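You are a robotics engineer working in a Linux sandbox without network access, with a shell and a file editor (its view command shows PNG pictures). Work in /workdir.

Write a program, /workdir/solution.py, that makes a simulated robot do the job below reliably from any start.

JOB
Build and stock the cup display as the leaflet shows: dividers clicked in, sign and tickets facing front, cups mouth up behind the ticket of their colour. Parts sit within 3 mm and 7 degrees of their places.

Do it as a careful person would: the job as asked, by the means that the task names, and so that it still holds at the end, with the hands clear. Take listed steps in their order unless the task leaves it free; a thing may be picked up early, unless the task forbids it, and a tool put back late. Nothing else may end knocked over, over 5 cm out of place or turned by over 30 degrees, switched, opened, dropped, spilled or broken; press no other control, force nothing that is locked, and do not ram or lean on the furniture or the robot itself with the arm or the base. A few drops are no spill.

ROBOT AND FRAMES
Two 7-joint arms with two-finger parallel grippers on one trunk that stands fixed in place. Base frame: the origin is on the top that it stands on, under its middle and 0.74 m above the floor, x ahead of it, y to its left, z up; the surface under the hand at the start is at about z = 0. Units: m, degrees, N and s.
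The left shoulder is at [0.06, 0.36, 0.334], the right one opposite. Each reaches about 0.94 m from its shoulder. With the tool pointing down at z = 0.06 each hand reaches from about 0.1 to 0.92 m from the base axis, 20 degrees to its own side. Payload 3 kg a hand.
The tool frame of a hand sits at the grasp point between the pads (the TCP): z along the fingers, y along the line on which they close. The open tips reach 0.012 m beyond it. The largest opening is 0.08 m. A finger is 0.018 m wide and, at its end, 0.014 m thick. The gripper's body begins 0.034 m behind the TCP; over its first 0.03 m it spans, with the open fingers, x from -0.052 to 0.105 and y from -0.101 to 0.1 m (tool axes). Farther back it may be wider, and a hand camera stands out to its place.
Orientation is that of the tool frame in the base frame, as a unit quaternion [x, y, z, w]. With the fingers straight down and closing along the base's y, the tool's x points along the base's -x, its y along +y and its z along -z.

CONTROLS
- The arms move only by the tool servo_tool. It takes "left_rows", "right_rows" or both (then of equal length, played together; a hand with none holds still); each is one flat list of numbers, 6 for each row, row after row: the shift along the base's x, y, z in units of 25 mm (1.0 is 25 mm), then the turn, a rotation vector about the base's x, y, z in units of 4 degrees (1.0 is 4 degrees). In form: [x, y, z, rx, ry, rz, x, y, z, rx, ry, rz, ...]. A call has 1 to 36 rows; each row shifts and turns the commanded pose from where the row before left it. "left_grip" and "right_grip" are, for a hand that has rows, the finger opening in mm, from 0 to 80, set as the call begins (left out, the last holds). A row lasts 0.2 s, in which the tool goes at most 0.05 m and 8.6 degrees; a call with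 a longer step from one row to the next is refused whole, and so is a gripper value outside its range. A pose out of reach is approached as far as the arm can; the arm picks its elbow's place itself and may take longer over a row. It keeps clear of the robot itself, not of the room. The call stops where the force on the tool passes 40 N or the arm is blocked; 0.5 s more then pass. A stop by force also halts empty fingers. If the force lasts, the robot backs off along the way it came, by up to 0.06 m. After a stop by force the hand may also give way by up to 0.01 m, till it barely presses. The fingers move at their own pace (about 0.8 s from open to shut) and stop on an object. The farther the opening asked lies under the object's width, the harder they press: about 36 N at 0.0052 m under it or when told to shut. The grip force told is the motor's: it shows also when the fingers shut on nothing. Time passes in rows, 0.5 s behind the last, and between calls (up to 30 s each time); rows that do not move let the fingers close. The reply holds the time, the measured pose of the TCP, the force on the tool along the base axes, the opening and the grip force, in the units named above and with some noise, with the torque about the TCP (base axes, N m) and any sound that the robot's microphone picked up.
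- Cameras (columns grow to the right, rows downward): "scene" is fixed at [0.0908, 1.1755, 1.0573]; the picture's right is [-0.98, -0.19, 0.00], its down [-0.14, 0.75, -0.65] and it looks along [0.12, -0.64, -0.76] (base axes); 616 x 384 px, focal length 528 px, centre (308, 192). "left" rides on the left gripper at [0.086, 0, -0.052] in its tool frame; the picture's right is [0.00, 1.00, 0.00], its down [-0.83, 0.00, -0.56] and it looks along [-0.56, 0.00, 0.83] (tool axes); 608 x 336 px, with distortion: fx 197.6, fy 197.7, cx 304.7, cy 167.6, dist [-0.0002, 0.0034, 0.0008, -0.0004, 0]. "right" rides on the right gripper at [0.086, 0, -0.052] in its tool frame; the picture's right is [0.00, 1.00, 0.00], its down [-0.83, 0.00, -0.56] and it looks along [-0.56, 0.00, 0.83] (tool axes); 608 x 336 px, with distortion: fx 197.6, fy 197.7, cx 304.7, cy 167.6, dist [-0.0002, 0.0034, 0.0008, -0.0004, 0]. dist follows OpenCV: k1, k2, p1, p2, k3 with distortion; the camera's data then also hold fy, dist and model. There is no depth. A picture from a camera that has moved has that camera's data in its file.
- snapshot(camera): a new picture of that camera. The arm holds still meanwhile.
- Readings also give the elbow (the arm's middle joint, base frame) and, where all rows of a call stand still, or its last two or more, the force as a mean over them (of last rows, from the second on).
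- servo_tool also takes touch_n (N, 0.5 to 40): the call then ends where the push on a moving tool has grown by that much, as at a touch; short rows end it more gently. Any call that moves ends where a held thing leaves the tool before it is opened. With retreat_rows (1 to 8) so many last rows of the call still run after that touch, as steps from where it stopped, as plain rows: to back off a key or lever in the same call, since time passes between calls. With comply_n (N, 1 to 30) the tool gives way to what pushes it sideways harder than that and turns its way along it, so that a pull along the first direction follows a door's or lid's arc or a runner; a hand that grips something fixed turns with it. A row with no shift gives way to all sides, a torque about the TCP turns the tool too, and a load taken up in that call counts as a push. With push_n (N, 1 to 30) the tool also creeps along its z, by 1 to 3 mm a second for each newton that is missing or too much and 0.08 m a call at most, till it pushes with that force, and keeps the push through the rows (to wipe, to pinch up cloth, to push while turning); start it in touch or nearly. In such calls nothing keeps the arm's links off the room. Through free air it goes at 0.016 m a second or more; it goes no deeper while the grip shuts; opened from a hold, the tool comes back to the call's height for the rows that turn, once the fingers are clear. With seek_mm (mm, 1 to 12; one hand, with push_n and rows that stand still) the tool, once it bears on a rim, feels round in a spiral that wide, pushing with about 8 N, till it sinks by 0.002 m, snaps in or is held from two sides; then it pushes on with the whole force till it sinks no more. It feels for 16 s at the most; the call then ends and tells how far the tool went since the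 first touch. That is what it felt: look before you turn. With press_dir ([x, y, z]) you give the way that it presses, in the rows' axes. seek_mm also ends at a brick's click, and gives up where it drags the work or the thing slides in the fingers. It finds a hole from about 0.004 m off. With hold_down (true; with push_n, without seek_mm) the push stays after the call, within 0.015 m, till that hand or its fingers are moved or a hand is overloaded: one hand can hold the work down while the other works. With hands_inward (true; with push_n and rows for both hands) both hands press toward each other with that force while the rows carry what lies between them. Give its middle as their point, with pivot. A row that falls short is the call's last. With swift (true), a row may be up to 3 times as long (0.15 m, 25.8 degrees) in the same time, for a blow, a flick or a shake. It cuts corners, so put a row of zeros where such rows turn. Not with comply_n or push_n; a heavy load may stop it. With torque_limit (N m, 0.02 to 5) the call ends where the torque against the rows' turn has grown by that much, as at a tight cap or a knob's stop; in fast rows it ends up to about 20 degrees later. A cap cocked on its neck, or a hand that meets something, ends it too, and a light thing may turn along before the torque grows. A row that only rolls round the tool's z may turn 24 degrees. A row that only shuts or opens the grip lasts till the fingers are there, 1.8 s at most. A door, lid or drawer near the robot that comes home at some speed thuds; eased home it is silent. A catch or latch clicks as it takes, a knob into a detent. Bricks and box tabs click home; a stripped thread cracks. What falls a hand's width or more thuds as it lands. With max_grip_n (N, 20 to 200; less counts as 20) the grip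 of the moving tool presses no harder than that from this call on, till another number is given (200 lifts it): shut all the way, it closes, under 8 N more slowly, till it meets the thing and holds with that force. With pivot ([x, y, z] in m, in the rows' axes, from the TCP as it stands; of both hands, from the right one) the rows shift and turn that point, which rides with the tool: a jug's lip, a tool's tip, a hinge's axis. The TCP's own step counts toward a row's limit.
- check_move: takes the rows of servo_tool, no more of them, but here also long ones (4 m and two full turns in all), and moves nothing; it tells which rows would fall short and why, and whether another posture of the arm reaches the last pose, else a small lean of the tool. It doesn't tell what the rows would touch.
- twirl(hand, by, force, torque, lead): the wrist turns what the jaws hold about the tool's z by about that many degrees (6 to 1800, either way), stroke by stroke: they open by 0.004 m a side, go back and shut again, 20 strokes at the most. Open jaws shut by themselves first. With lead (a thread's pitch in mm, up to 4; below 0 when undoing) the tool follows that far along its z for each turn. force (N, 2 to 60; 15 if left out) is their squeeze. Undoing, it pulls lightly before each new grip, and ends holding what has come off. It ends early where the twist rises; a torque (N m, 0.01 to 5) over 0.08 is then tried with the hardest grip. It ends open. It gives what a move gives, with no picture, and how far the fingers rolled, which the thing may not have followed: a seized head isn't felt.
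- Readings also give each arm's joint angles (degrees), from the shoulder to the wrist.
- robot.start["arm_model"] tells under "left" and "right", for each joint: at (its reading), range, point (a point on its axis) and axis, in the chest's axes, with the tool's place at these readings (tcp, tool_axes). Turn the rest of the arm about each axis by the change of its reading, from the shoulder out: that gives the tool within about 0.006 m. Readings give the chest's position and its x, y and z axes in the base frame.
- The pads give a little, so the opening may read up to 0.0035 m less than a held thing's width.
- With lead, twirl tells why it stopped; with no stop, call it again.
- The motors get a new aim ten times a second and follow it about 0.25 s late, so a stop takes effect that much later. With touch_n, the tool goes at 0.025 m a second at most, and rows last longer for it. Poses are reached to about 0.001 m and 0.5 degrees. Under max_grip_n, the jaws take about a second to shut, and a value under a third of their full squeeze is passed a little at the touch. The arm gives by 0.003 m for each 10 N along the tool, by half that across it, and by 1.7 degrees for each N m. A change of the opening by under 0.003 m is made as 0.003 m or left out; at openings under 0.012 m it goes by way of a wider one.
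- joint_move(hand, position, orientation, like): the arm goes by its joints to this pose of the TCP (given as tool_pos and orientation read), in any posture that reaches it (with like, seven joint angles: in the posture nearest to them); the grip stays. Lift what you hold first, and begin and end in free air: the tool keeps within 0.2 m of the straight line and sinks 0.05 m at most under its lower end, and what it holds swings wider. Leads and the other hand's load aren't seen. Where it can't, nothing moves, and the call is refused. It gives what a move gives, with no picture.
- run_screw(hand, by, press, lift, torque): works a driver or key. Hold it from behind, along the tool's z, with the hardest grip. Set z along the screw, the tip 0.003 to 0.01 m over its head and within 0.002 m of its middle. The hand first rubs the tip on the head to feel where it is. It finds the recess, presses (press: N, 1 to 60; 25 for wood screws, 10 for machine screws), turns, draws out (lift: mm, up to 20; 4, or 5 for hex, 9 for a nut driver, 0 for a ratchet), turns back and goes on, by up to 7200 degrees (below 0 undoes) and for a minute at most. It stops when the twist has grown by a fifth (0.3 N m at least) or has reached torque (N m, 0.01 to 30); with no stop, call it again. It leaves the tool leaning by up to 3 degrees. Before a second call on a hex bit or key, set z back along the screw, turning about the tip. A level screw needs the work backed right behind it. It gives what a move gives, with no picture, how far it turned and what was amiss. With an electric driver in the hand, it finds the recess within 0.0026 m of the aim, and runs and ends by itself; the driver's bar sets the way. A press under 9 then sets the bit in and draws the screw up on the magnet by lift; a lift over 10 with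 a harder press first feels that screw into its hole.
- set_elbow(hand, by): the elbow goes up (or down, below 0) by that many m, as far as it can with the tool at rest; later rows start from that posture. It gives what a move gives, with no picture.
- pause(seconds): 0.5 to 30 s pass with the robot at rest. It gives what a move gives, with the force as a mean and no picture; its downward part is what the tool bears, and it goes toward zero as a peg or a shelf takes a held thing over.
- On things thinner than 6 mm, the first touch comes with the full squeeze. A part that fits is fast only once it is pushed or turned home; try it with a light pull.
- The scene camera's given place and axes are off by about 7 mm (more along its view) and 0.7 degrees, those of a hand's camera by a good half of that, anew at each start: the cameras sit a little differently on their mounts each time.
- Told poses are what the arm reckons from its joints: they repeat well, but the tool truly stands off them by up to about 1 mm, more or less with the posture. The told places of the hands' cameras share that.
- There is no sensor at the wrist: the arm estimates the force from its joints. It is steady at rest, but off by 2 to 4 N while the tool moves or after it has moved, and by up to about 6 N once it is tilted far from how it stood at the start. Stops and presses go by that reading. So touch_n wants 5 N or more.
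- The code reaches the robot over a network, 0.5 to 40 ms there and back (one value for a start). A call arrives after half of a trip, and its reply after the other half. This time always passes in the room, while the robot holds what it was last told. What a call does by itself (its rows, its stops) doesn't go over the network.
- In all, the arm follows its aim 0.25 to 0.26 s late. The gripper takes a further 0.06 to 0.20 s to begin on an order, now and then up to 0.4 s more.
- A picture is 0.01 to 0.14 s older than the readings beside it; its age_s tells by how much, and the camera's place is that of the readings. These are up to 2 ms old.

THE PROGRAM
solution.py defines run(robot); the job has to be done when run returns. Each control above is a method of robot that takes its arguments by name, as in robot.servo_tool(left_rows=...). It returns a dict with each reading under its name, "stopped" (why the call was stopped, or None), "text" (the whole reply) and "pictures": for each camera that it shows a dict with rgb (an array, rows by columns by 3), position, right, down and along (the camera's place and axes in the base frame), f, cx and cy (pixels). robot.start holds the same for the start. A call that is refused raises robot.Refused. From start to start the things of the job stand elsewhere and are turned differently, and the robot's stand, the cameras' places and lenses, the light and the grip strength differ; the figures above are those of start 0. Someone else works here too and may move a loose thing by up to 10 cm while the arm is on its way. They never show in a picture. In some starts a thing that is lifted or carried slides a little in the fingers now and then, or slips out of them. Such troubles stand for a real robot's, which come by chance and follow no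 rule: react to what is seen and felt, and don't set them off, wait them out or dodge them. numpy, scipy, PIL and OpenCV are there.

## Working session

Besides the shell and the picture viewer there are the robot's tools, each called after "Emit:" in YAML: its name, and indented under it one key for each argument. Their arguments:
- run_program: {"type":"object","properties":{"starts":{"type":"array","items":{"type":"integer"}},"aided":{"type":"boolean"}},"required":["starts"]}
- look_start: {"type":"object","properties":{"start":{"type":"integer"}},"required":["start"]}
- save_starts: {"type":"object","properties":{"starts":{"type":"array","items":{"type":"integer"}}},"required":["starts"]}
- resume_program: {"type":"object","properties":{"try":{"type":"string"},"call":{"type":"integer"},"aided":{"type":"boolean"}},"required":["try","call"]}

Start 0 reads:
time_s: 0.0
left_tool_pos: [0.4424, 0.5052, 0.3466]
left_orientation: [0.0, 1.0, 0.0, -0.001]
left_ft_force: [0.0, 0.0, 0.0]
left_wrist_torque: [0.0, 0.0, 0.0]
left_width: 0.0801
left_grasp_force: 0.1
left_joint angles: [-21.2, -24.8, 0.4, 142.0, 0.1, 62.9, -20.9]
left_elbow: [0.0058, 0.3391, 0.6549]
right_tool_pos: [0.5585, 0.0417, 0.3371]
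right_orientation: [0.0, 1.0, 0.0, 0.0]
right_ft_force: [0.0, 0.0, 0.0]
right_wrist_torque: [0.0, 0.0, 0.0]
right_width: 0.0801
right_grasp_force: 0.1
right_joint angles: [35.2, 15.9, 4.1, 96.7, -1.2, 67.4, 39.7]
right_elbow: [0.1922, -0.26, 0.6149]
chest position: [-0.0001, -0.0, 0.334]
chest axes: [[1.0, 0.0004, 0.0], [-0.0004, 1.0, 0.0], [0.0, 0.0, 1.0]]
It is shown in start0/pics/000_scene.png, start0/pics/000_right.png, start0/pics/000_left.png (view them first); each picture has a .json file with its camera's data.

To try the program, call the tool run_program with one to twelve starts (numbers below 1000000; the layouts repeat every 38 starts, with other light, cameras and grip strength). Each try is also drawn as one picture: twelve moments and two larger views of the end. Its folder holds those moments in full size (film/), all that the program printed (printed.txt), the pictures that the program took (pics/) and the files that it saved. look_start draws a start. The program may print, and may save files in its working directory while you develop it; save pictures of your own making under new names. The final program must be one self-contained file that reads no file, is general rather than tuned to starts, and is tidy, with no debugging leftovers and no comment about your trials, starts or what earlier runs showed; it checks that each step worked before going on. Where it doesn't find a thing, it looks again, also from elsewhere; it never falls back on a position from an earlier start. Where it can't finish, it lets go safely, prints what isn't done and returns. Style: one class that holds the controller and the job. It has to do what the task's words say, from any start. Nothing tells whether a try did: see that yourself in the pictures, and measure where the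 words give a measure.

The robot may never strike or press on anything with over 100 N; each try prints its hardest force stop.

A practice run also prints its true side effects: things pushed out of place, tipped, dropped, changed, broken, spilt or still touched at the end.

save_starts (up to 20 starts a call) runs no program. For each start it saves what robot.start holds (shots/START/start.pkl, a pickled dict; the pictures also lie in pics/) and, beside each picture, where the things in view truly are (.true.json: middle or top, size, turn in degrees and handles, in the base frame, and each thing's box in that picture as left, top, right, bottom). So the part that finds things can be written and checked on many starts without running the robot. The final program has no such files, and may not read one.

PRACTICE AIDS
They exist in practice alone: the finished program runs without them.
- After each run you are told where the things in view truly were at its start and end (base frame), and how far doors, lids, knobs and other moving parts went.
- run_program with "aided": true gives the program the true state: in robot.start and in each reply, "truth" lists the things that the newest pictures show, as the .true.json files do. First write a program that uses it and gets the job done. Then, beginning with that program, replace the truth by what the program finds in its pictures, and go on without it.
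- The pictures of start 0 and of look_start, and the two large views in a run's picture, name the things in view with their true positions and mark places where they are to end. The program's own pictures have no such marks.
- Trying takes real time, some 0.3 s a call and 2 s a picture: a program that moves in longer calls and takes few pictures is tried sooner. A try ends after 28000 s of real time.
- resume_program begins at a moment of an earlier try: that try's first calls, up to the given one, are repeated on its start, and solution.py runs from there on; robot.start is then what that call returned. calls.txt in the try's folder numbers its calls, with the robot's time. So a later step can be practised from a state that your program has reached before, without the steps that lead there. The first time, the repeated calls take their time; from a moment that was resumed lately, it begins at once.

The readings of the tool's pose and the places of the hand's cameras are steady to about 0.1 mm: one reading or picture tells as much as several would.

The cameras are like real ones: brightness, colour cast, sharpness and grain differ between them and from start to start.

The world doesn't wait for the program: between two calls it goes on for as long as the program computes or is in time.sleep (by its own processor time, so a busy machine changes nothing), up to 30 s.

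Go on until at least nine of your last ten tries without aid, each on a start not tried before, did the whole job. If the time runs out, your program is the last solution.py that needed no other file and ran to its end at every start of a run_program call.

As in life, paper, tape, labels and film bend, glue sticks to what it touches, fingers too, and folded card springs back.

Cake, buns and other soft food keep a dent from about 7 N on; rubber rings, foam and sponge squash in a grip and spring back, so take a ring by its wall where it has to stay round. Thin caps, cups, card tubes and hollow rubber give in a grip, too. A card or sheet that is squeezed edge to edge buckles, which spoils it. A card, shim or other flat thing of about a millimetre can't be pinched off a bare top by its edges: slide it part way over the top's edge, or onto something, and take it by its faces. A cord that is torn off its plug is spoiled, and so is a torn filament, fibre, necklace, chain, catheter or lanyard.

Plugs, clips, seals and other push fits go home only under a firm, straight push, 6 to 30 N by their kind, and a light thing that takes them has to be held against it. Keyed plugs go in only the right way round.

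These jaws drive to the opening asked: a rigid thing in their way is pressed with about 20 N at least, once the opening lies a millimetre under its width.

```bash
cd /workdir; ls -laR . | head -50; cat start0/pics/*.json; nproc; free -g
```

```text
.:
total 16
drwxr-xr-x  4 agent agent 4096 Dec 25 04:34 .
drwxr-xr-x 22 root  root  4096 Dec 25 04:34 ..
drwxr-xr-x  2 agent agent 4096 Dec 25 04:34 pics
drwxr-xr-x  3 agent agent 4096 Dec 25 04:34 start0

./pics:
total 8
drwxr-xr-x 2 agent agent 4096 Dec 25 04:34 .
drwxr-xr-x 4 agent agent 4096 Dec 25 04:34 ..

./start0:
total 12
drwxr-xr-x 3 agent agent 4096 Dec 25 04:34 .
drwxr-xr-x 4 agent agent 4096 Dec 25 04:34 ..
drwxr-xr-x 2 agent agent 4096 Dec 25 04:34 pics

./start0/pics:
total 900
drwxr-xr-x 2 agent agent   4096 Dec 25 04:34 .
drwxr-xr-x 3 agent agent   4096 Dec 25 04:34 ..
-rw-r--r-- 1 agent agent    276 Jan  1  1970 000_left.json
-rw-r--r-- 1 agent agent 319159 Jan  1  1970 000_left.png
-rw-r--r-- 1 agent agent    275 Jan  1  1970 000_right.json
-rw-r--r-- 1 agent agent 255796 Jan  1  1970 000_right.png
-rw-r--r-- 1 agent agent    198 Jan  1  1970 000_scene.json
-rw-r--r-- 1 agent agent 322930 Jan  1  1970 000_scene.png
{"position": [0.3567, 0.5044, 0.3992], "right": [-0.0003, 1.0, -0.0005], "down": [0.8279, 0.0006, 0.5609], "along": [0.5609, -0.0003, -0.8279], "f": 197.6, "cx": 304.7, "cy": 167.6, "fy": 197.7, "dist": [-0.0002, 0.0034, 0.0008, -0.0004, 0], "model": "radial", "age_s": 0.027}{"position": [0.4713, 0.041, 0.3887], "right": [0.0006, 1.0, -0.0006], "down": [0.8269, -0.0002, 0.5623], "along": [0.5623, -0.0008, -0.8269], "f": 197.6, "cx": 304.7, "cy": 167.6, "fy": 197.7, "dist": [-0.0002, 0.0034, 0.0008, -0.0004, 0], "model": "radial", "age_s": 0.045}{"position": [0.0908, 1.1755, 1.0573], "right": [-0.9819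, -0.1893, 0.0], "down": [-0.1443, 0.7484, -0.6474], "along": [0.1226, -0.6356, -0.7622], "f": 527.5, "cx": 308.0, "cy": 192.0, "age_s": 0.04}2
               total        used        free      shared  buff/cache   available
Mem:               3           0           3           0           0           3
Swap:              0           0           0
```

View /workdir/start0/pics/000_scene.png

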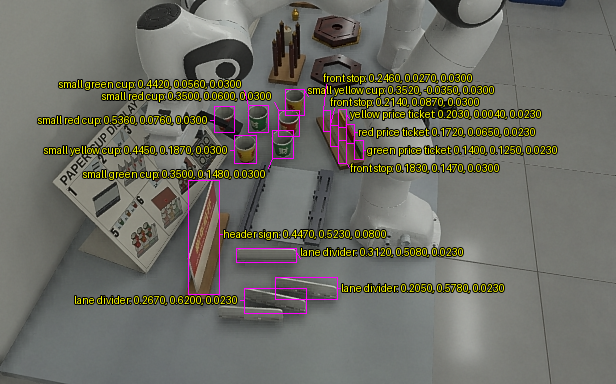

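View /workdir/start0/pics/000_right.png

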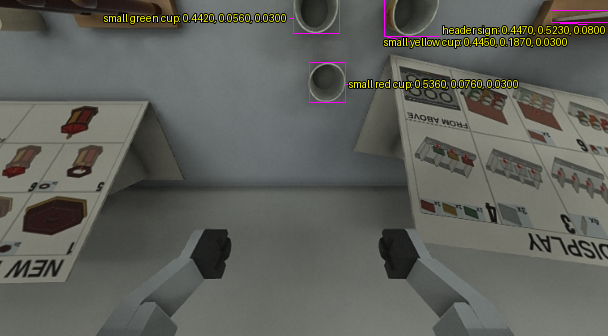

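View /workdir/start0/pics/000_left.png

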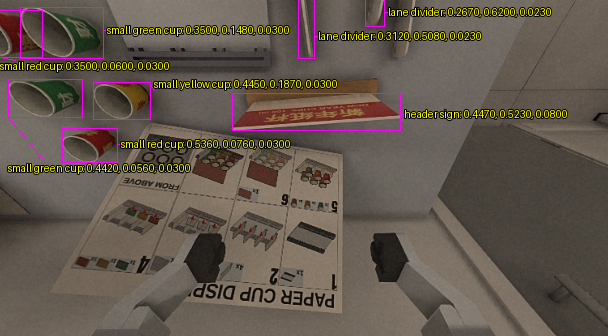

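Emit:
save_starts:
  starts: [0,1,2,3,4,5,6,7,8,9,10,11,12,13,14,15,16,17,18,19]

```text
shots/0: start.pkl, pics/000_scene.true.json, pics/000_right.true.json, pics/000_left.true.json
shots/1: start.pkl, pics/000_scene.true.json, pics/000_right.true.json, pics/000_left.true.json
shots/2: start.pkl, pics/000_scene.true.json, pics/000_right.true.json, pics/000_left.true.json
shots/3: start.pkl, pics/000_scene.true.json, pics/000_right.true.json, pics/000_left.true.json
shots/4: start.pkl, pics/000_scene.true.json, pics/000_right.true.json, pics/000_left.true.json
shots/5: start.pkl, pics/000_scene.true.json, pics/000_right.true.json, pics/000_left.true.json
shots/6: start.pkl, pics/000_scene.true.json, pics/000_right.true.json, pics/000_left.true.json
shots/7: start.pkl, pics/000_scene.true.json, pics/000_right.true.json, pics/000_left.true.json
shots/8: start.pkl, pics/000_scene.true.json, pics/000_right.true.json, pics/000_left.true.json
shots/9: start.pkl, pics/000_scene.true.json, pics/000_right.true.json, pics/000_left.true.json
shots/10: start.pkl, pics/000_scene.true.json, pics/000_right.true.json, pics/000_left.true.json
shots/11: start.pkl, pics/000_scene.true.json, pics/000_right.true.json, pics/000_left.true.json
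shots/12: start.pkl, pics/000_scene.true.json, pics/000_right.true.json, pics/000_left.true.json
shots/13: start.pkl, pics/000_scene.true.json, pics/000_right.true.json, pics/000_left.true.json
shots/14: start.pkl, pics/000_scene.true.json, pics/000_right.true.json, pics/000_left.true.json
shots/15: start.pkl, pics/000_scene.true.json, pics/000_right.true.json, pics/000_left.true.json
shots/16: start.pkl, pics/000_scene.true.json, pics/000_right.true.json, pics/000_left.true.json
shots/17: start.pkl, pics/000_scene.true.json, pics/000_right.true.json, pics/000_left.true.json
shots/18: start.pkl, pics/000_scene.true.json, pics/000_right.true.json, pics/000_left.true.json
shots/19: start.pkl, pics/000_scene.true.json, pics/000_right.true.json, pics/000_left.true.json
```

Emit:
look_start:
  start: 1

```text
time_s: 0.0
left_tool_pos: [0.3695, 0.502, 0.3339]
left_orientation: [-0.001, 1.0, 0.0, 0.0]
left_ft_force: [0.0, 0.0, 0.0]
left_wrist_torque: [0.0, 0.0, 0.0]
left_width: 0.08
left_grasp_force: 0.1
left_joint angles: [-27.8, -37.9, 2.9, 153.7, 2.0, 64.2, -26.3]
left_elbow: [-0.0531, 0.2958, 0.6339]
right_tool_pos: [0.4793, 0.077, 0.2688]
right_orientation: [0.0, 1.0, 0.001, 0.0]
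right_ft_force: [0.0, 0.0, 0.0]
right_wrist_torque: [0.0, 0.0, 0.0]
right_width: 0.08
right_grasp_force: 0.1
right_joint angles: [42.1, 13.4, 4.3, 110.7, -1.2, 55.9, 47.0]
right_elbow: [0.1702, -0.2529, 0.6219]
chest position: [-0.0001, -0.0, 0.3341]
chest axes: [[1.0, 0.0004, 0.0], [-0.0004, 1.0, 0.0], [0.0, 0.0, 1.0]]
pictures: runs/002_start1/pics/000_scene.png, runs/002_start1/pics/000_right.png, runs/002_start1/pics/000_left.png
```

```bash
cd /workdir; cat shots/0/pics/000_scene.true.json; echo; python3 -c "
import pickle
d=pickle.load(open('shots/0/start.pkl','rb'))
for k,v in d.items():
    if k=='pictures':
        for c,p in v.items(): print(c,{a:(b if a!='rgb' else b.shape) for a,b in p.items()})
    else: print(k,v)
"; python3 --version; python3 -c "import cv2,scipy,numpy;print(cv2.__version__,scipy.__version__,numpy.__version__)"; pip list 2>/dev/null
```

```text
{"time_s": 0.0, "things": [{"name": "front stop", "centre": [0.183, 0.147, 0.03], "size": [0.052, 0.005, 0.05], "yaw": -62.0, "tilt": 0, "foot_top_z": [0.005, 0.055], "box": [338, 140, 346, 163]}, {"name": "red price ticket", "centre": [0.172, 0.065, 0.023], "size": [0.052, 0.005, 0.036], "yaw": -62.0, "tilt": 0, "foot_top_z": [0.005, 0.041], "box": [346, 124, 354, 143]}, {"name": "small red cup", "centre": [0.35, 0.06, 0.03], "size": [0.058, 0.058, 0.06], "yaw": -90.0, "tilt": 0, "foot_top_z": [0.0, 0.06], "box": [278, 110, 299, 136]}, {"name": "small red cup", "centre": [0.536, 0.076, 0.03], "size": [0.058, 0.058, 0.06], "yaw": -97.0, "tilt": 0, "foot_top_z": [0.0, 0.06], "box": [214, 106, 234, 132]}, {"name": "front stop", "centre": [0.214, 0.087, 0.03], "size": [0.052, 0.005, 0.05], "yaw": -62.0, "tilt": 0, "foot_top_z": [0.005, 0.055], "box": [330, 125, 338, 146]}, {"name": "yellow price ticket",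 "centre": [0.203, 0.004, 0.023], "size": [0.052, 0.005, 0.036], "yaw": -62.0, "tilt": 0, "foot_top_z": [0.005, 0.041], "box": [338, 109, 346, 127]}, {"name": "small yellow cup", "centre": [0.352, -0.035, 0.03], "size": [0.058, 0.058, 0.06], "yaw": -78.0, "tilt": 0, "foot_top_z": [0.0, 0.06], "box": [285, 89, 304, 115]}, {"name": "small yellow cup", "centre": [0.445, 0.187, 0.03], "size": [0.058, 0.058, 0.06], "yaw": -99.0, "tilt": 0, "foot_top_z": [0.0, 0.06], "box": [234, 135, 256, 163]}, {"name": "front stop", "centre": [0.246, 0.027, 0.03], "size": [0.052, 0.005, 0.05], "yaw": -62.0, "tilt": 0, "foot_top_z": [0.005, 0.055], "box": [323, 110, 330, 131]}, {"name": "green price ticket", "centre": [0.14, 0.125, 0.023], "size": [0.052, 0.005, 0.036], "yaw": -62.0, "tilt": 0, "foot_top_z": [0.005, 0.041], "box": [354, 140, 363, 159]}, {"name": "small green cup", "centre": [0.35, 0.148, 0.03], "size": [0.058, 0.058, 0.06], "yaw": -40.0, "tilt": 0, "foot_top_z": [0.0, 0.06], "box": [272, 130, 293, 158]}, {"name": "small green cup", "centre": [0.442, 0.056, 0.03], "size": [0.058, 0.058, 0.06], "yaw": -76.0, "tilt": 0, "foot_top_z": [0.0, 0.06], "box": [248, 105, 268, 132]}, {"name": "header sign", "centre": [0.447, 0.523, 0.08], "size": [0.22, 0.004, 0.15], "yaw": -86.0, "tilt": 2, "foot_top_z": [0.005, 0.155], "box": [188, 180, 219, 294]}, {"name": "lane divider", "centre": [0.312, 0.508, 0.023], "size": [0.012, 0.14, 0.046], "yaw": -80.0, "tilt": 0, "foot_top_z": [0.0, 0.046], "box": [236, 248, 296, 262]}, {"name": "lane divider", "centre": [0.205, 0.578, 0.023], "size": [0.012, 0.14, 0.046], "yaw": -91.0, "tilt": 0, "foot_top_z": [0.0, 0.046], "box": [275, 277, 337, 299]}, {"name": "lane divider", "centre": [0.267, 0.62, 0.023], "size": [0.012, 0.14, 0.046], "yaw": -93.0,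 "tilt": 0, "foot_top_z": [0.0, 0.046], "box": [244, 288, 306, 313]}]}
stopped None
text time_s: 0.0
left_tool_pos: [0.4424, 0.5052, 0.3466]
left_orientation: [0.0, 1.0, 0.0, -0.001]
left_ft_force: [0.0, 0.0, 0.0]
left_wrist_torque: [0.0, 0.0, 0.0]
left_width: 0.0801
left_grasp_force: 0.1
left_joint angles: [-21.2, -24.8, 0.4, 142.0, 0.1, 62.9, -20.9]
left_elbow: [0.0058, 0.3391, 0.6549]
right_tool_pos: [0.5585, 0.0417, 0.3371]
right_orientation: [0.0, 1.0, 0.0, 0.0]
right_ft_force: [0.0, 0.0, 0.0]
right_wrist_torque: [0.0, 0.0, 0.0]
right_width: 0.0801
right_grasp_force: 0.1
right_joint angles: [35.2, 15.9, 4.1, 96.7, -1.2, 67.4, 39.7]
right_elbow: [0.1922, -0.26, 0.6149]
chest position: [-0.0001, -0.0, 0.334]
chest axes: [[1.0, 0.0004, 0.0], [-0.0004, 1.0, 0.0], [0.0, 0.0, 1.0]]
time_s 0.0
left_tool_pos [0.4424, 0.5052, 0.3466]
left_orientation [0.0, 1.0, 0.0, -0.001]
left_ft_force [0.0, 0.0, 0.0]
left_wrist_torque [0.0, 0.0, 0.0]
left_width 0.0801
left_grasp_force 0.1
left_joint angles [-21.2, -24.8, 0.4, 142.0, 0.1, 62.9, -20.9]
left_elbow [0.0058, 0.3391, 0.6549]
right_tool_pos [0.5585, 0.0417, 0.3371]
right_orientation [0.0, 1.0, 0.0, 0.0]
right_ft_force [0.0, 0.0, 0.0]
right_wrist_torque [0.0, 0.0, 0.0]
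right_width 0.0801
right_grasp_force 0.1
right_joint angles [35.2, 15.9, 4.1, 96.7, -1.2, 67.4, 39.7]
right_elbow [0.1922, -0.26, 0.6149]
chest position [-0.0001, -0.0, 0.334]
chest axes [[1.0, 0.0004, 0.0], [-0.0004, 1.0, 0.0], [0.0, 0.0, 1.0]]
scene {'position': array([0.0908, 1.1755, 1.0573]), 'right': array([-0.9819, -0.1893,  0.    ]), 'down': array([-0.1443,  0.7484, -0.6474]), 'along': array([ 0.1226, -0.6356, -0.7622]), 'f': 527.5, 'cx': 308.0, 'cy': 192.0, 'age_s': 0.04, 'rgb': (384, 616, 3)}
right {'position': array([0.4713, 0.041 , 0.3887]), 'right': array([ 6.e-04,  1.e+00, -6.e-04]), 'down': array([ 8.269e-01, -2.000e-04,  5.623e-01]), 'along': array([ 5.623e-01, -8.000e-04, -8.269e-01]), 'f': 197.6, 'cx': 304.7, 'cy': 167.6, 'fy': 197.7, 'dist': array([-0.0002,  0.0034,  0.0008, -0.0004,  0.    ]), 'model': 'radial', 'age_s': 0.045, 'rgb': (336, 608, 3)}
left {'position': array([0.3567, 0.5044, 0.3992]), 'right': array([-3.e-04,  1.e+00, -5.e-04]), 'down': array([8.279e-01, 6.000e-04, 5.609e-01]), 'along': array([ 5.609e-01, -3.000e-04, -8.279e-01]), 'f': 197.6, 'cx': 304.7, 'cy': 167.6, 'fy': 197.7, 'dist': array([-0.0002,  0.0034,  0.0008, -0.0004,  0.    ]), 'model': 'radial', 'age_s': 0.027, 'rgb': (336, 608, 3)}
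arm_model {'left': {'at': [-21.16, -24.85, 0.38, 141.99, 0.14, 62.94, -20.85], 'range': [[-164.0, 164.0], [-99.0, 99.0], [-164.0, 164.0], [6.0, 174.0], [-164.0, 164.0], [-33.0, 179.0], [-209.0, 119.0]], 'point': [[0.06, 0.36, 0.0], [0.06, 0.36, 0.0], [-0.0638, 0.3121, 0.2868], [0.0062, 0.3386, 0.3214], [0.3607, 0.4736, 0.2197], [0.3607, 0.4736, 0.2197], [0.4427, 0.505, 0.1125]], 'axis': [[0.0, 0.0, -1.0], [-0.3609, 0.9326, 0.0], [0.3919, 0.1517, -0.9074], [-0.3553, 0.9348, 0.0028], [-0.8313, -0.3173, 0.4563], [-0.3563, 0.9344, 0.0006], [0.0016, 0.0, 1.0]], 'slides': [False, False, False, False, False, False, False], 'tcp': [0.4426, 0.505, 0.0125], 'tool_axes': [[-1.0, -0.0004, 0.0016], [-0.0004, 1.0, 0.0], [-0.0016, 0.0, -1.0]]}, 'right': {'at': [35.18, 15.92, 4.14, 96.7, -1.23, 67.42, 39.65], 'range': [[-164.0, 164.0], [-99.0, 99.0], [-164.0, 164.0], [6.0, 174.0], [-164.0, 164.0], [-33.0, 179.0], [-209.0, 119.0]], 'point': [[0.06, -0.36, 0.0], [0.06, -0.36, 0.0], [0.1309, -0.31, 0.3039], [0.1921, -0.2596, 0.2813], [0.4907, -0.0146, 0.2101], [0.4907, -0.0146, 0.2101], [0.5585, 0.0416, 0.1031]], 'axis': [[0.0, 0.0, 1.0], [-0.5762, 0.8173, 0.0], [0.2242, 0.1581, 0.9616], [-0.6314, 0.7752, 0.0198], [0.7111, 0.589, -0.3839], [-0.6379, 0.7701, -0.0001], [0.0002, 0.0, -1.0]], 'slides': [False, False, False, False, False, False, False], 'tcp': [0.5585, 0.0416, 0.0031], 'tool_axes': [[-1.0, 0.0002, -0.0002], [0.0002, 1.0, 0.0], [0.0002, 0.0, -1.0]]}}
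Python 3.13.15
4.12.0 1.16.1 2.3.5
```

View /workdir/runs/002_start1/pics/000_scene.png

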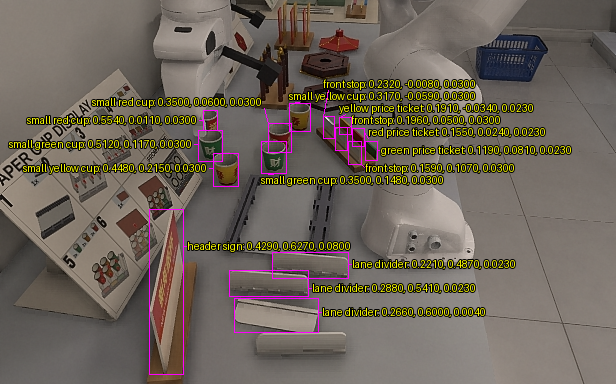

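Emit:
save_starts:
  starts: [20,21,22,23,24,25,26,27,28,29,30,31,32,33,34,35,36,37]

```text
shots/20: start.pkl, pics/000_scene.true.json, pics/000_right.true.json, pics/000_left.true.json
shots/21: start.pkl, pics/000_scene.true.json, pics/000_right.true.json, pics/000_left.true.json
shots/22: start.pkl, pics/000_scene.true.json, pics/000_right.true.json, pics/000_left.true.json
shots/23: start.pkl, pics/000_scene.true.json, pics/000_right.true.json, pics/000_left.true.json
shots/24: start.pkl, pics/000_scene.true.json, pics/000_right.true.json, pics/000_left.true.json
shots/25: start.pkl, pics/000_scene.true.json, pics/000_right.true.json, pics/000_left.true.json
shots/26: start.pkl, pics/000_scene.true.json, pics/000_right.true.json, pics/000_left.true.json
shots/27: start.pkl, pics/000_scene.true.json, pics/000_right.true.json, pics/000_left.true.json
shots/28: start.pkl, pics/000_scene.true.json, pics/000_right.true.json, pics/000_left.true.json
shots/29: start.pkl, pics/000_scene.true.json, pics/000_right.true.json, pics/000_left.true.json
shots/30: start.pkl, pics/000_scene.true.json, pics/000_right.true.json, pics/000_left.true.json
shots/31: start.pkl, pics/000_scene.true.json, pics/000_right.true.json, pics/000_left.true.json
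shots/32: start.pkl, pics/000_scene.true.json, pics/000_right.true.json, pics/000_left.true.json
shots/33: start.pkl, pics/000_scene.true.json, pics/000_right.true.json, pics/000_left.true.json
shots/34: start.pkl, pics/000_scene.true.json, pics/000_right.true.json, pics/000_left.true.json
shots/35: start.pkl, pics/000_scene.true.json, pics/000_right.true.json, pics/000_left.true.json
shots/36: start.pkl, pics/000_scene.true.json, pics/000_right.true.json, pics/000_left.true.json
shots/37: start.pkl, pics/000_scene.true.json, pics/000_right.true.json, pics/000_left.true.json
```

```bash
cd /workdir; cat > tab.py <<'E'
import json,sys
for s in range(38):
    T={}
    for c in ['scene','left','right']:
        for t in json.load(open(f'shots/{s}/pics/000_{c}.true.json'))['things']:
            T[(t['name'],tuple(t['centre']))]=t
    print('--',s)
    short=lambda n:n.replace('small ','').replace('lane ','').replace('price ','').replace('header ','').replace('front ','')
    out=[]
    for k in sorted(T):
        t=T[k]
        out.append(f"{short(t['name'])}{[int(round(x*1000)) for x in t['centre']]}y{t['yaw']:.0f}"+(f"t{t['tilt']}" if t['tilt']>2 else ''))
    print('; '.join(out).replace(', ',','))
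E
python3 tab.py | head -40; python3 - <<'E'
import json
S=set()
for s in range(38):
    for c in ['scene','left','right']:
        for t in json.load(open(f'/workdir/shots/{s}/pics/000_{c}.true.json'))['things']:
            S.add((t['name'],tuple(t['size']),tuple(k for k in t)))
for s in sorted(S): print(s)
E
```

```text
-- 0
stop[183,147,30]y-62; stop[214,87,30]y-62; stop[246,27,30]y-62; green ticket[140,125,23]y-62; sign[447,523,80]y-86; divider[205,578,23]y-91; divider[267,620,23]y-93; divider[312,508,23]y-80; red ticket[172,65,23]y-62; green cup[350,148,30]y-40; green cup[442,56,30]y-76; red cup[350,60,30]y-90; red cup[536,76,30]y-97; yellow cup[352,-35,30]y-78; yellow cup[445,187,30]y-99; yellow ticket[203,4,23]y-62
-- 1
stop[159,107,30]y-58; stop[196,50,30]y-58; stop[232,-8,30]y-58; green ticket[119,81,23]y-58; sign[429,627,80]y-78; divider[221,487,23]y-90; divider[266,600,4]y86t96; divider[288,541,23]y-89; red ticket[155,24,23]y-58; green cup[350,148,30]y-40; green cup[512,117,30]y-55; red cup[350,60,30]y-90; red cup[554,11,30]y-121; yellow cup[317,-59,30]y-81; yellow cup[448,215,30]y-93; yellow ticket[191,-34,23]y-58
-- 2
stop[165,1,30]y-96; stop[172,68,30]y-96; stop[179,136,30]y-96; green ticket[132,141,23]y-96; sign[434,598,80]y-97; divider[192,504,23]y-72; divider[302,617,23]y-98; divider[307,571,23]y-87; red ticket[124,73,23]y-96; green cup[318,145,30]y-37; green cup[460,19,30]y-76; red cup[336,57,30]y-87; red cup[562,87,30]y-109; yellow cup[330,-44,30]y-94; yellow cup[453,155,30]y-87; yellow ticket[117,6,23]y-96
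-- 3
stop[134,-211,30]y-127; stop[174,-156,30]y-127; stop[215,-101,30]y-127; green ticket[176,-73,23]y-127; sign[454,430,80]y-74; divider[262,294,4]y-88t96; divider[275,359,23]y-90; divider[298,389,23]y-92; red ticket[136,-127,23]y-127; green cup[348,-52,30]y-43; green cup[446,-130,30]y-92; red cup[350,-140,30]y-90; red cup[521,-243,30]y-93; yellow cup[302,-263,30]y-83; yellow cup[452,-24,30]y-112; yellow ticket[95,-182,23]y-127
-- 4
stop[239,-226,30]y-86; stop[244,-293,30]y-86; stop[249,-361,30]y-86; green ticket[191,-229,23]y-86; sign[429,266,80]y-96; divider[256,201,23]y-90; divider[274,172,23]y-89; divider[308,137,23]y-86; red ticket[196,-297,23]y-86; green cup[347,-203,30]y-37; green cup[442,-290,30]y-65; red cup[350,-290,30]y-90; red cup[491,-394,30]y-87; yellow cup[358,-396,30]y-70; yellow cup[450,-177,30]y-83; yellow ticket[201,-365,23]y-86
-- 5
stop[186,-227,30]y-94; stop[190,-159,30]y-94; stop[194,-91,30]y-94; green ticket[146,-88,23]y-94; sign[406,435,80]y-91; divider[253,406,23]y-82; divider[271,359,23]y-98; divider[291,300,23]y-79; red ticket[142,-156,23]y-94; green cup[350,-52,30]y-40; green cup[524,-126,30]y-95; red cup[350,-140,30]y-90; red cup[441,-258,30]y-81; yellow cup[345,-269,30]y-48; yellow cup[457,-15,30]y94; yellow ticket[138,-224,23]y-94
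-- 6
stop[227,-400,30]y-92; stop[230,-332,30]y-92; stop[232,-264,30]y-92; green ticket[184,-263,23]y-92; sign[462,217,80]y-101; divider[284,85,23]y-92; divider[301,214,23]y-96; divider[307,152,4]y97t96; red ticket[182,-331,23]y-92; green cup[327,-249,30]y-41; green cup[445,-332,30]y-64; red cup[350,-340,30]y-90; red cup[445,-442,30]y-120; yellow cup[335,-477,30]y-81; yellow cup[462,-240,30]y-69; yellow ticket[179,-399,23]y-92
-- 7
stop[219,-307,30]y-102; stop[234,-240,30]y-102; stop[248,-174,30]y-102; green ticket[201,-164,23]y-102; sign[466,223,80]y-98; divider[221,195,23]y-78; divider[228,375,23]y-97; divider[246,316,23]y-86; divider[306,262,23]y-95; red ticket[187,-230,23]y-102; green cup[360,-136,30]y93; green cup[440,-242,30]y-88; red cup[325,-231,30]y-77; red cup[544,-242,30]y-82; yellow cup[434,-336,30]y-41; yellow cup[478,-124,30]y60
-- 8
stop[143,83,30]y-123; stop[180,140,30]y-123; stop[217,197,30]y-123; green ticket[176,223,23]y-123; sign[418,728,80]y-78; divider[175,609,23]y-73; divider[207,661,23]y-88; divider[229,711,23]y-103; red ticket[139,166,23]y-123; green cup[350,248,30]y-40; green cup[486,188,30]y-77; red cup[346,159,30]y-96; red cup[476,38,30]y-104; yellow cup[306,17,30]y-80; yellow cup[456,317,30]y110; yellow ticket[103,109,23]y-123
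-- 9
stop[175,-52,30]y-59; stop[210,-110,30]y-59; stop[245,-169,30]y-59; green ticket[134,-77,23]y-59; sign[435,440,80]y-105; divider[260,352,23]y-99; divider[272,294,23]y-82; divider[275,410,23]y-93; red ticket[169,-135,23]y-59; green cup[350,-52,30]y-40; green cup[446,-146,30]y-86; red cup[365,-141,30]y-87; red cup[544,-174,30]y-143; yellow cup[341,-231,30]y-71; yellow cup[464,-45,30]y-105; yellow ticket[204,-193,23]y-59
-- 10
stop[232,237,30]y-88; stop[234,169,30]y-88; stop[237,101,30]y-88; green ticket[184,235,23]y-88; sign[487,619,80]y-95; divider[193,628,23]y-92; divider[297,594,23]y-87; divider[355,647,23]y-88; red ticket[186,167,23]y-88; green cup[350,248,30]y-40; green cup[475,256,30]y-74; red cup[353,160,30]y-93; red cup[439,55,30]y-98; yellow cup[348,59,30]y-86; yellow cup[509,355,30]y-91; yellow ticket[189,99,23]y-88
-- 11
stop[130,21,30]y-95; stop[136,89,30]y-95; stop[142,156,30]y-95; green ticket[94,161,23]y-95; sign[482,486,80]y-83; divider[152,469,23]y-89; divider[250,584,23]y-110; divider[276,410,23]y-85; divider[313,482,23]y-74; red ticket[88,93,23]y-95; green cup[348,16,30]y-37; green cup[432,-96,30]y-82; red cup[249,38,30]y-74; red cup[558,-95,30]y-89; yellow cup[217,-167,30]y-37; yellow cup[453,70,30]y-86
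-- 12
stop[233,-307,30]y-95; stop[239,-240,30]y-95; stop[246,-172,30]y-95; green ticket[198,-167,23]y-95; sign[426,320,80]y-101; divider[258,202,23]y-65; divider[275,258,23]y-90; divider[292,297,4]y-85t96; red ticket[192,-235,23]y-95; green cup[337,-150,30]y-38; green cup[436,-225,30]y-86; red cup[314,-240,30]y-93; red cup[458,-336,30]y-138; yellow cup[360,-331,30]y-72; yellow cup[450,-99,30]y-88; yellow ticket[185,-303,23]y-95
-- 13
cup display leaflet[615,124,133]y-93; green ticket[198,-171,23]y-83; sign[455,213,80]y-90; divider[170,221,23]y-88; divider[232,306,23]y-76; divider[269,395,23]y-116; divider[340,210,23]y-122; lantern post[389,-478,79]y90; lantern post[441,-530,79]y90; lantern post[441,-478,79]y90; green cup[350,-152,30]y-40; green cup[546,-198,30]y-51; red cup[350,-240,30]y-90; red cup[552,-319,30]y-126; yellow cup[424,-339,30]y-47; yellow cup[444,-153,30]y-90
-- 14
stop[176,-190,30]y-97; stop[184,-123,30]y-97; stop[192,-55,30]y-97; green ticket[145,-49,23]y-97; sign[512,379,80]y-80; divider[277,311,23]y-106; divider[310,418,23]y-85; divider[317,377,23]y-89; red ticket[136,-117,23]y-97; green cup[350,-52,30]y-40; green cup[450,-157,30]y-68; red cup[350,-140,30]y-90; red cup[452,-254,30]y-106; yellow cup[335,-250,30]y-92; yellow cup[475,-35,30]y148; yellow ticket[128,-184,23]y-97
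-- 15
stop[126,108,30]y-123; stop[162,165,30]y-123; stop[199,222,30]y-123; green ticket[159,248,23]y-123; sign[481,538,80]y-71; divider[175,757,23]y-103; divider[262,705,23]y-92; divider[274,603,23]y-105; divider[326,665,23]y-96; red ticket[122,191,23]y-123; green cup[328,238,30]y85; green cup[438,188,30]y-55; red cup[350,160,30]y-90; red cup[554,132,30]y-140; yellow cup[417,56,30]y-93; yellow cup[479,285,30]y-71
-- 16
stop[155,107,30]y-58; stop[191,50,30]y-58; stop[227,-8,30]y-58; green ticket[114,82,23]y-58; sign[422,639,80]y-109; divider[241,608,23]y-84; divider[248,562,23]y-94; divider[266,492,23]y-99; red ticket[150,24,23]y-58; green cup[350,148,30]y-40; green cup[436,33,30]y-66; red cup[350,60,30]y-90; red cup[527,22,30]y-85; yellow cup[359,-61,30]y81; yellow cup[460,168,30]y77; yellow ticket[186,-33,23]y-58
-- 17
stop[131,-62,30]y-76; stop[148,-128,30]y-76; stop[164,-194,30]y-76; green ticket[84,-74,23]y-76; sign[431,400,80]y-71; divider[245,297,23]y-88; divider[250,353,23]y-74; divider[266,408,23]y-96; red ticket[101,-140,23]y-76; green cup[350,-52,30]y-40; green cup[448,-111,30]y-69; red cup[251,-50,30]y-77; red cup[439,-236,30]y-94; yellow cup[275,-217,30]y-55; yellow cup[449,-11,30]y-96; yellow ticket[118,-206,23]y-76
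-- 18
stop[136,144,30]y-74; stop[154,79,30]y-74; stop[172,13,30]y-74; green ticket[89,131,23]y-74; sign[501,466,80]y-93; divider[261,502,23]y-74; divider[349,553,23]y-87; divider[408,657,23]y-109; red ticket[108,66,23]y-74; green cup[350,148,30]y-40; green cup[492,37,30]y-50; red cup[350,61,30]y-93; red cup[450,-69,30]y-90; yellow cup[260,-47,30]y-103; yellow cup[463,196,30]y100; yellow ticket[126,0,23]y-74
-- 19
stop[185,-198,30]y-118; stop[216,-138,30]y-118; stop[248,-78,30]y-118; green ticket[206,-56,23]y-118; sign[442,426,80]y-81; divider[221,325,4]y87t96; divider[256,416,23]y-95; divider[268,372,23]y-91; red ticket[174,-116,23]y-118; green cup[350,-52,30]y-40; green cup[448,-112,30]y-84; red cup[356,-142,30]y-94; red cup[451,-233,30]y-133; yellow cup[354,-232,30]y-74; yellow cup[448,9,30]y-95; yellow ticket[142,-176,23]y-118
('cup display leaflet', (0.42, 0.193, 0.265), ('name', 'centre', 'size', 'yaw', 'tilt', 'foot_top_z', 'box'))
('front stop', (0.052, 0.005, 0.05), ('name', 'centre', 'size', 'yaw', 'tilt', 'foot_top_z'))
('front stop', (0.052, 0.005, 0.05), ('name', 'centre', 'size', 'yaw', 'tilt', 'foot_top_z', 'box'))
('green price ticket', (0.052, 0.005, 0.036), ('name', 'centre', 'size', 'yaw', 'tilt', 'foot_top_z'))
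('green price ticket', (0.052, 0.005, 0.036), ('name', 'centre', 'size', 'yaw', 'tilt', 'foot_top_z', 'box'))
('header holder', (0.245, 0.05, 0.017), ('name', 'centre', 'size', 'yaw', 'tilt', 'foot_top_z', 'box'))
('header sign', (0.22, 0.004, 0.15), ('name', 'centre', 'size', 'yaw', 'tilt', 'foot_top_z'))
('header sign', (0.22, 0.004, 0.15), ('name', 'centre', 'size', 'yaw', 'tilt', 'foot_top_z', 'box'))
('lane divider', (0.012, 0.14, 0.046), ('name', 'centre', 'size', 'yaw', 'tilt', 'foot_top_z'))
('lane divider', (0.012, 0.14, 0.046), ('name', 'centre', 'size', 'yaw', 'tilt', 'foot_top_z', 'box'))
('lantern post', (0.015, 0.015, 0.146), ('name', 'centre', 'size', 'yaw', 'tilt', 'foot_top_z'))
('lantern post', (0.015, 0.015, 0.146), ('name', 'centre', 'size', 'yaw', 'tilt', 'foot_top_z', 'box'))
('red price ticket', (0.052, 0.005, 0.036), ('name', 'centre', 'size', 'yaw', 'tilt', 'foot_top_z'))
('red price ticket', (0.052, 0.005, 0.036), ('name', 'centre', 'size', 'yaw', 'tilt', 'foot_top_z', 'box'))
('small green cup', (0.058, 0.058, 0.06), ('name', 'centre', 'size', 'yaw', 'tilt', 'foot_top_z'))
('small green cup', (0.058, 0.058, 0.06), ('name', 'centre', 'size', 'yaw', 'tilt', 'foot_top_z', 'box'))
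('small red cup', (0.058, 0.058, 0.06), ('name', 'centre', 'size', 'yaw', 'tilt', 'foot_top_z'))
('small red cup', (0.058, 0.058, 0.06), ('name', 'centre', 'size', 'yaw', 'tilt', 'foot_top_z', 'box'))
('small yellow cup', (0.058, 0.058, 0.06), ('name', 'centre', 'size', 'yaw', 'tilt', 'foot_top_z'))
('small yellow cup', (0.058, 0.058, 0.06), ('name', 'centre', 'size', 'yaw', 'tilt', 'foot_top_z', 'box'))
('yellow price ticket', (0.052, 0.005, 0.036), ('name', 'centre', 'size', 'yaw', 'tilt', 'foot_top_z'))
('yellow price ticket', (0.052, 0.005, 0.036), ('name', 'centre', 'size', 'yaw', 'tilt', 'foot_top_z', 'box'))
```

```bash
cd /workdir; mkdir -p tmp; python3 - <<'E'
from PIL import Image, ImageDraw
for b in range(0,38,9):
    im=Image.new('RGB',(616*3,384*3))
    for i in range(9):
        s=b+i
        if s>=38: break
        p=Image.open(f'shots/{s}/pics/000_scene.png').convert('RGB')
        ImageDraw.Draw(p).text((5,5),str(s),fill=(255,255,0))
        im.paste(p,((i%3)*616,(i//3)*384))
    im.save(f'tmp/m{b}.png')
E
```

```text
(no output)
```

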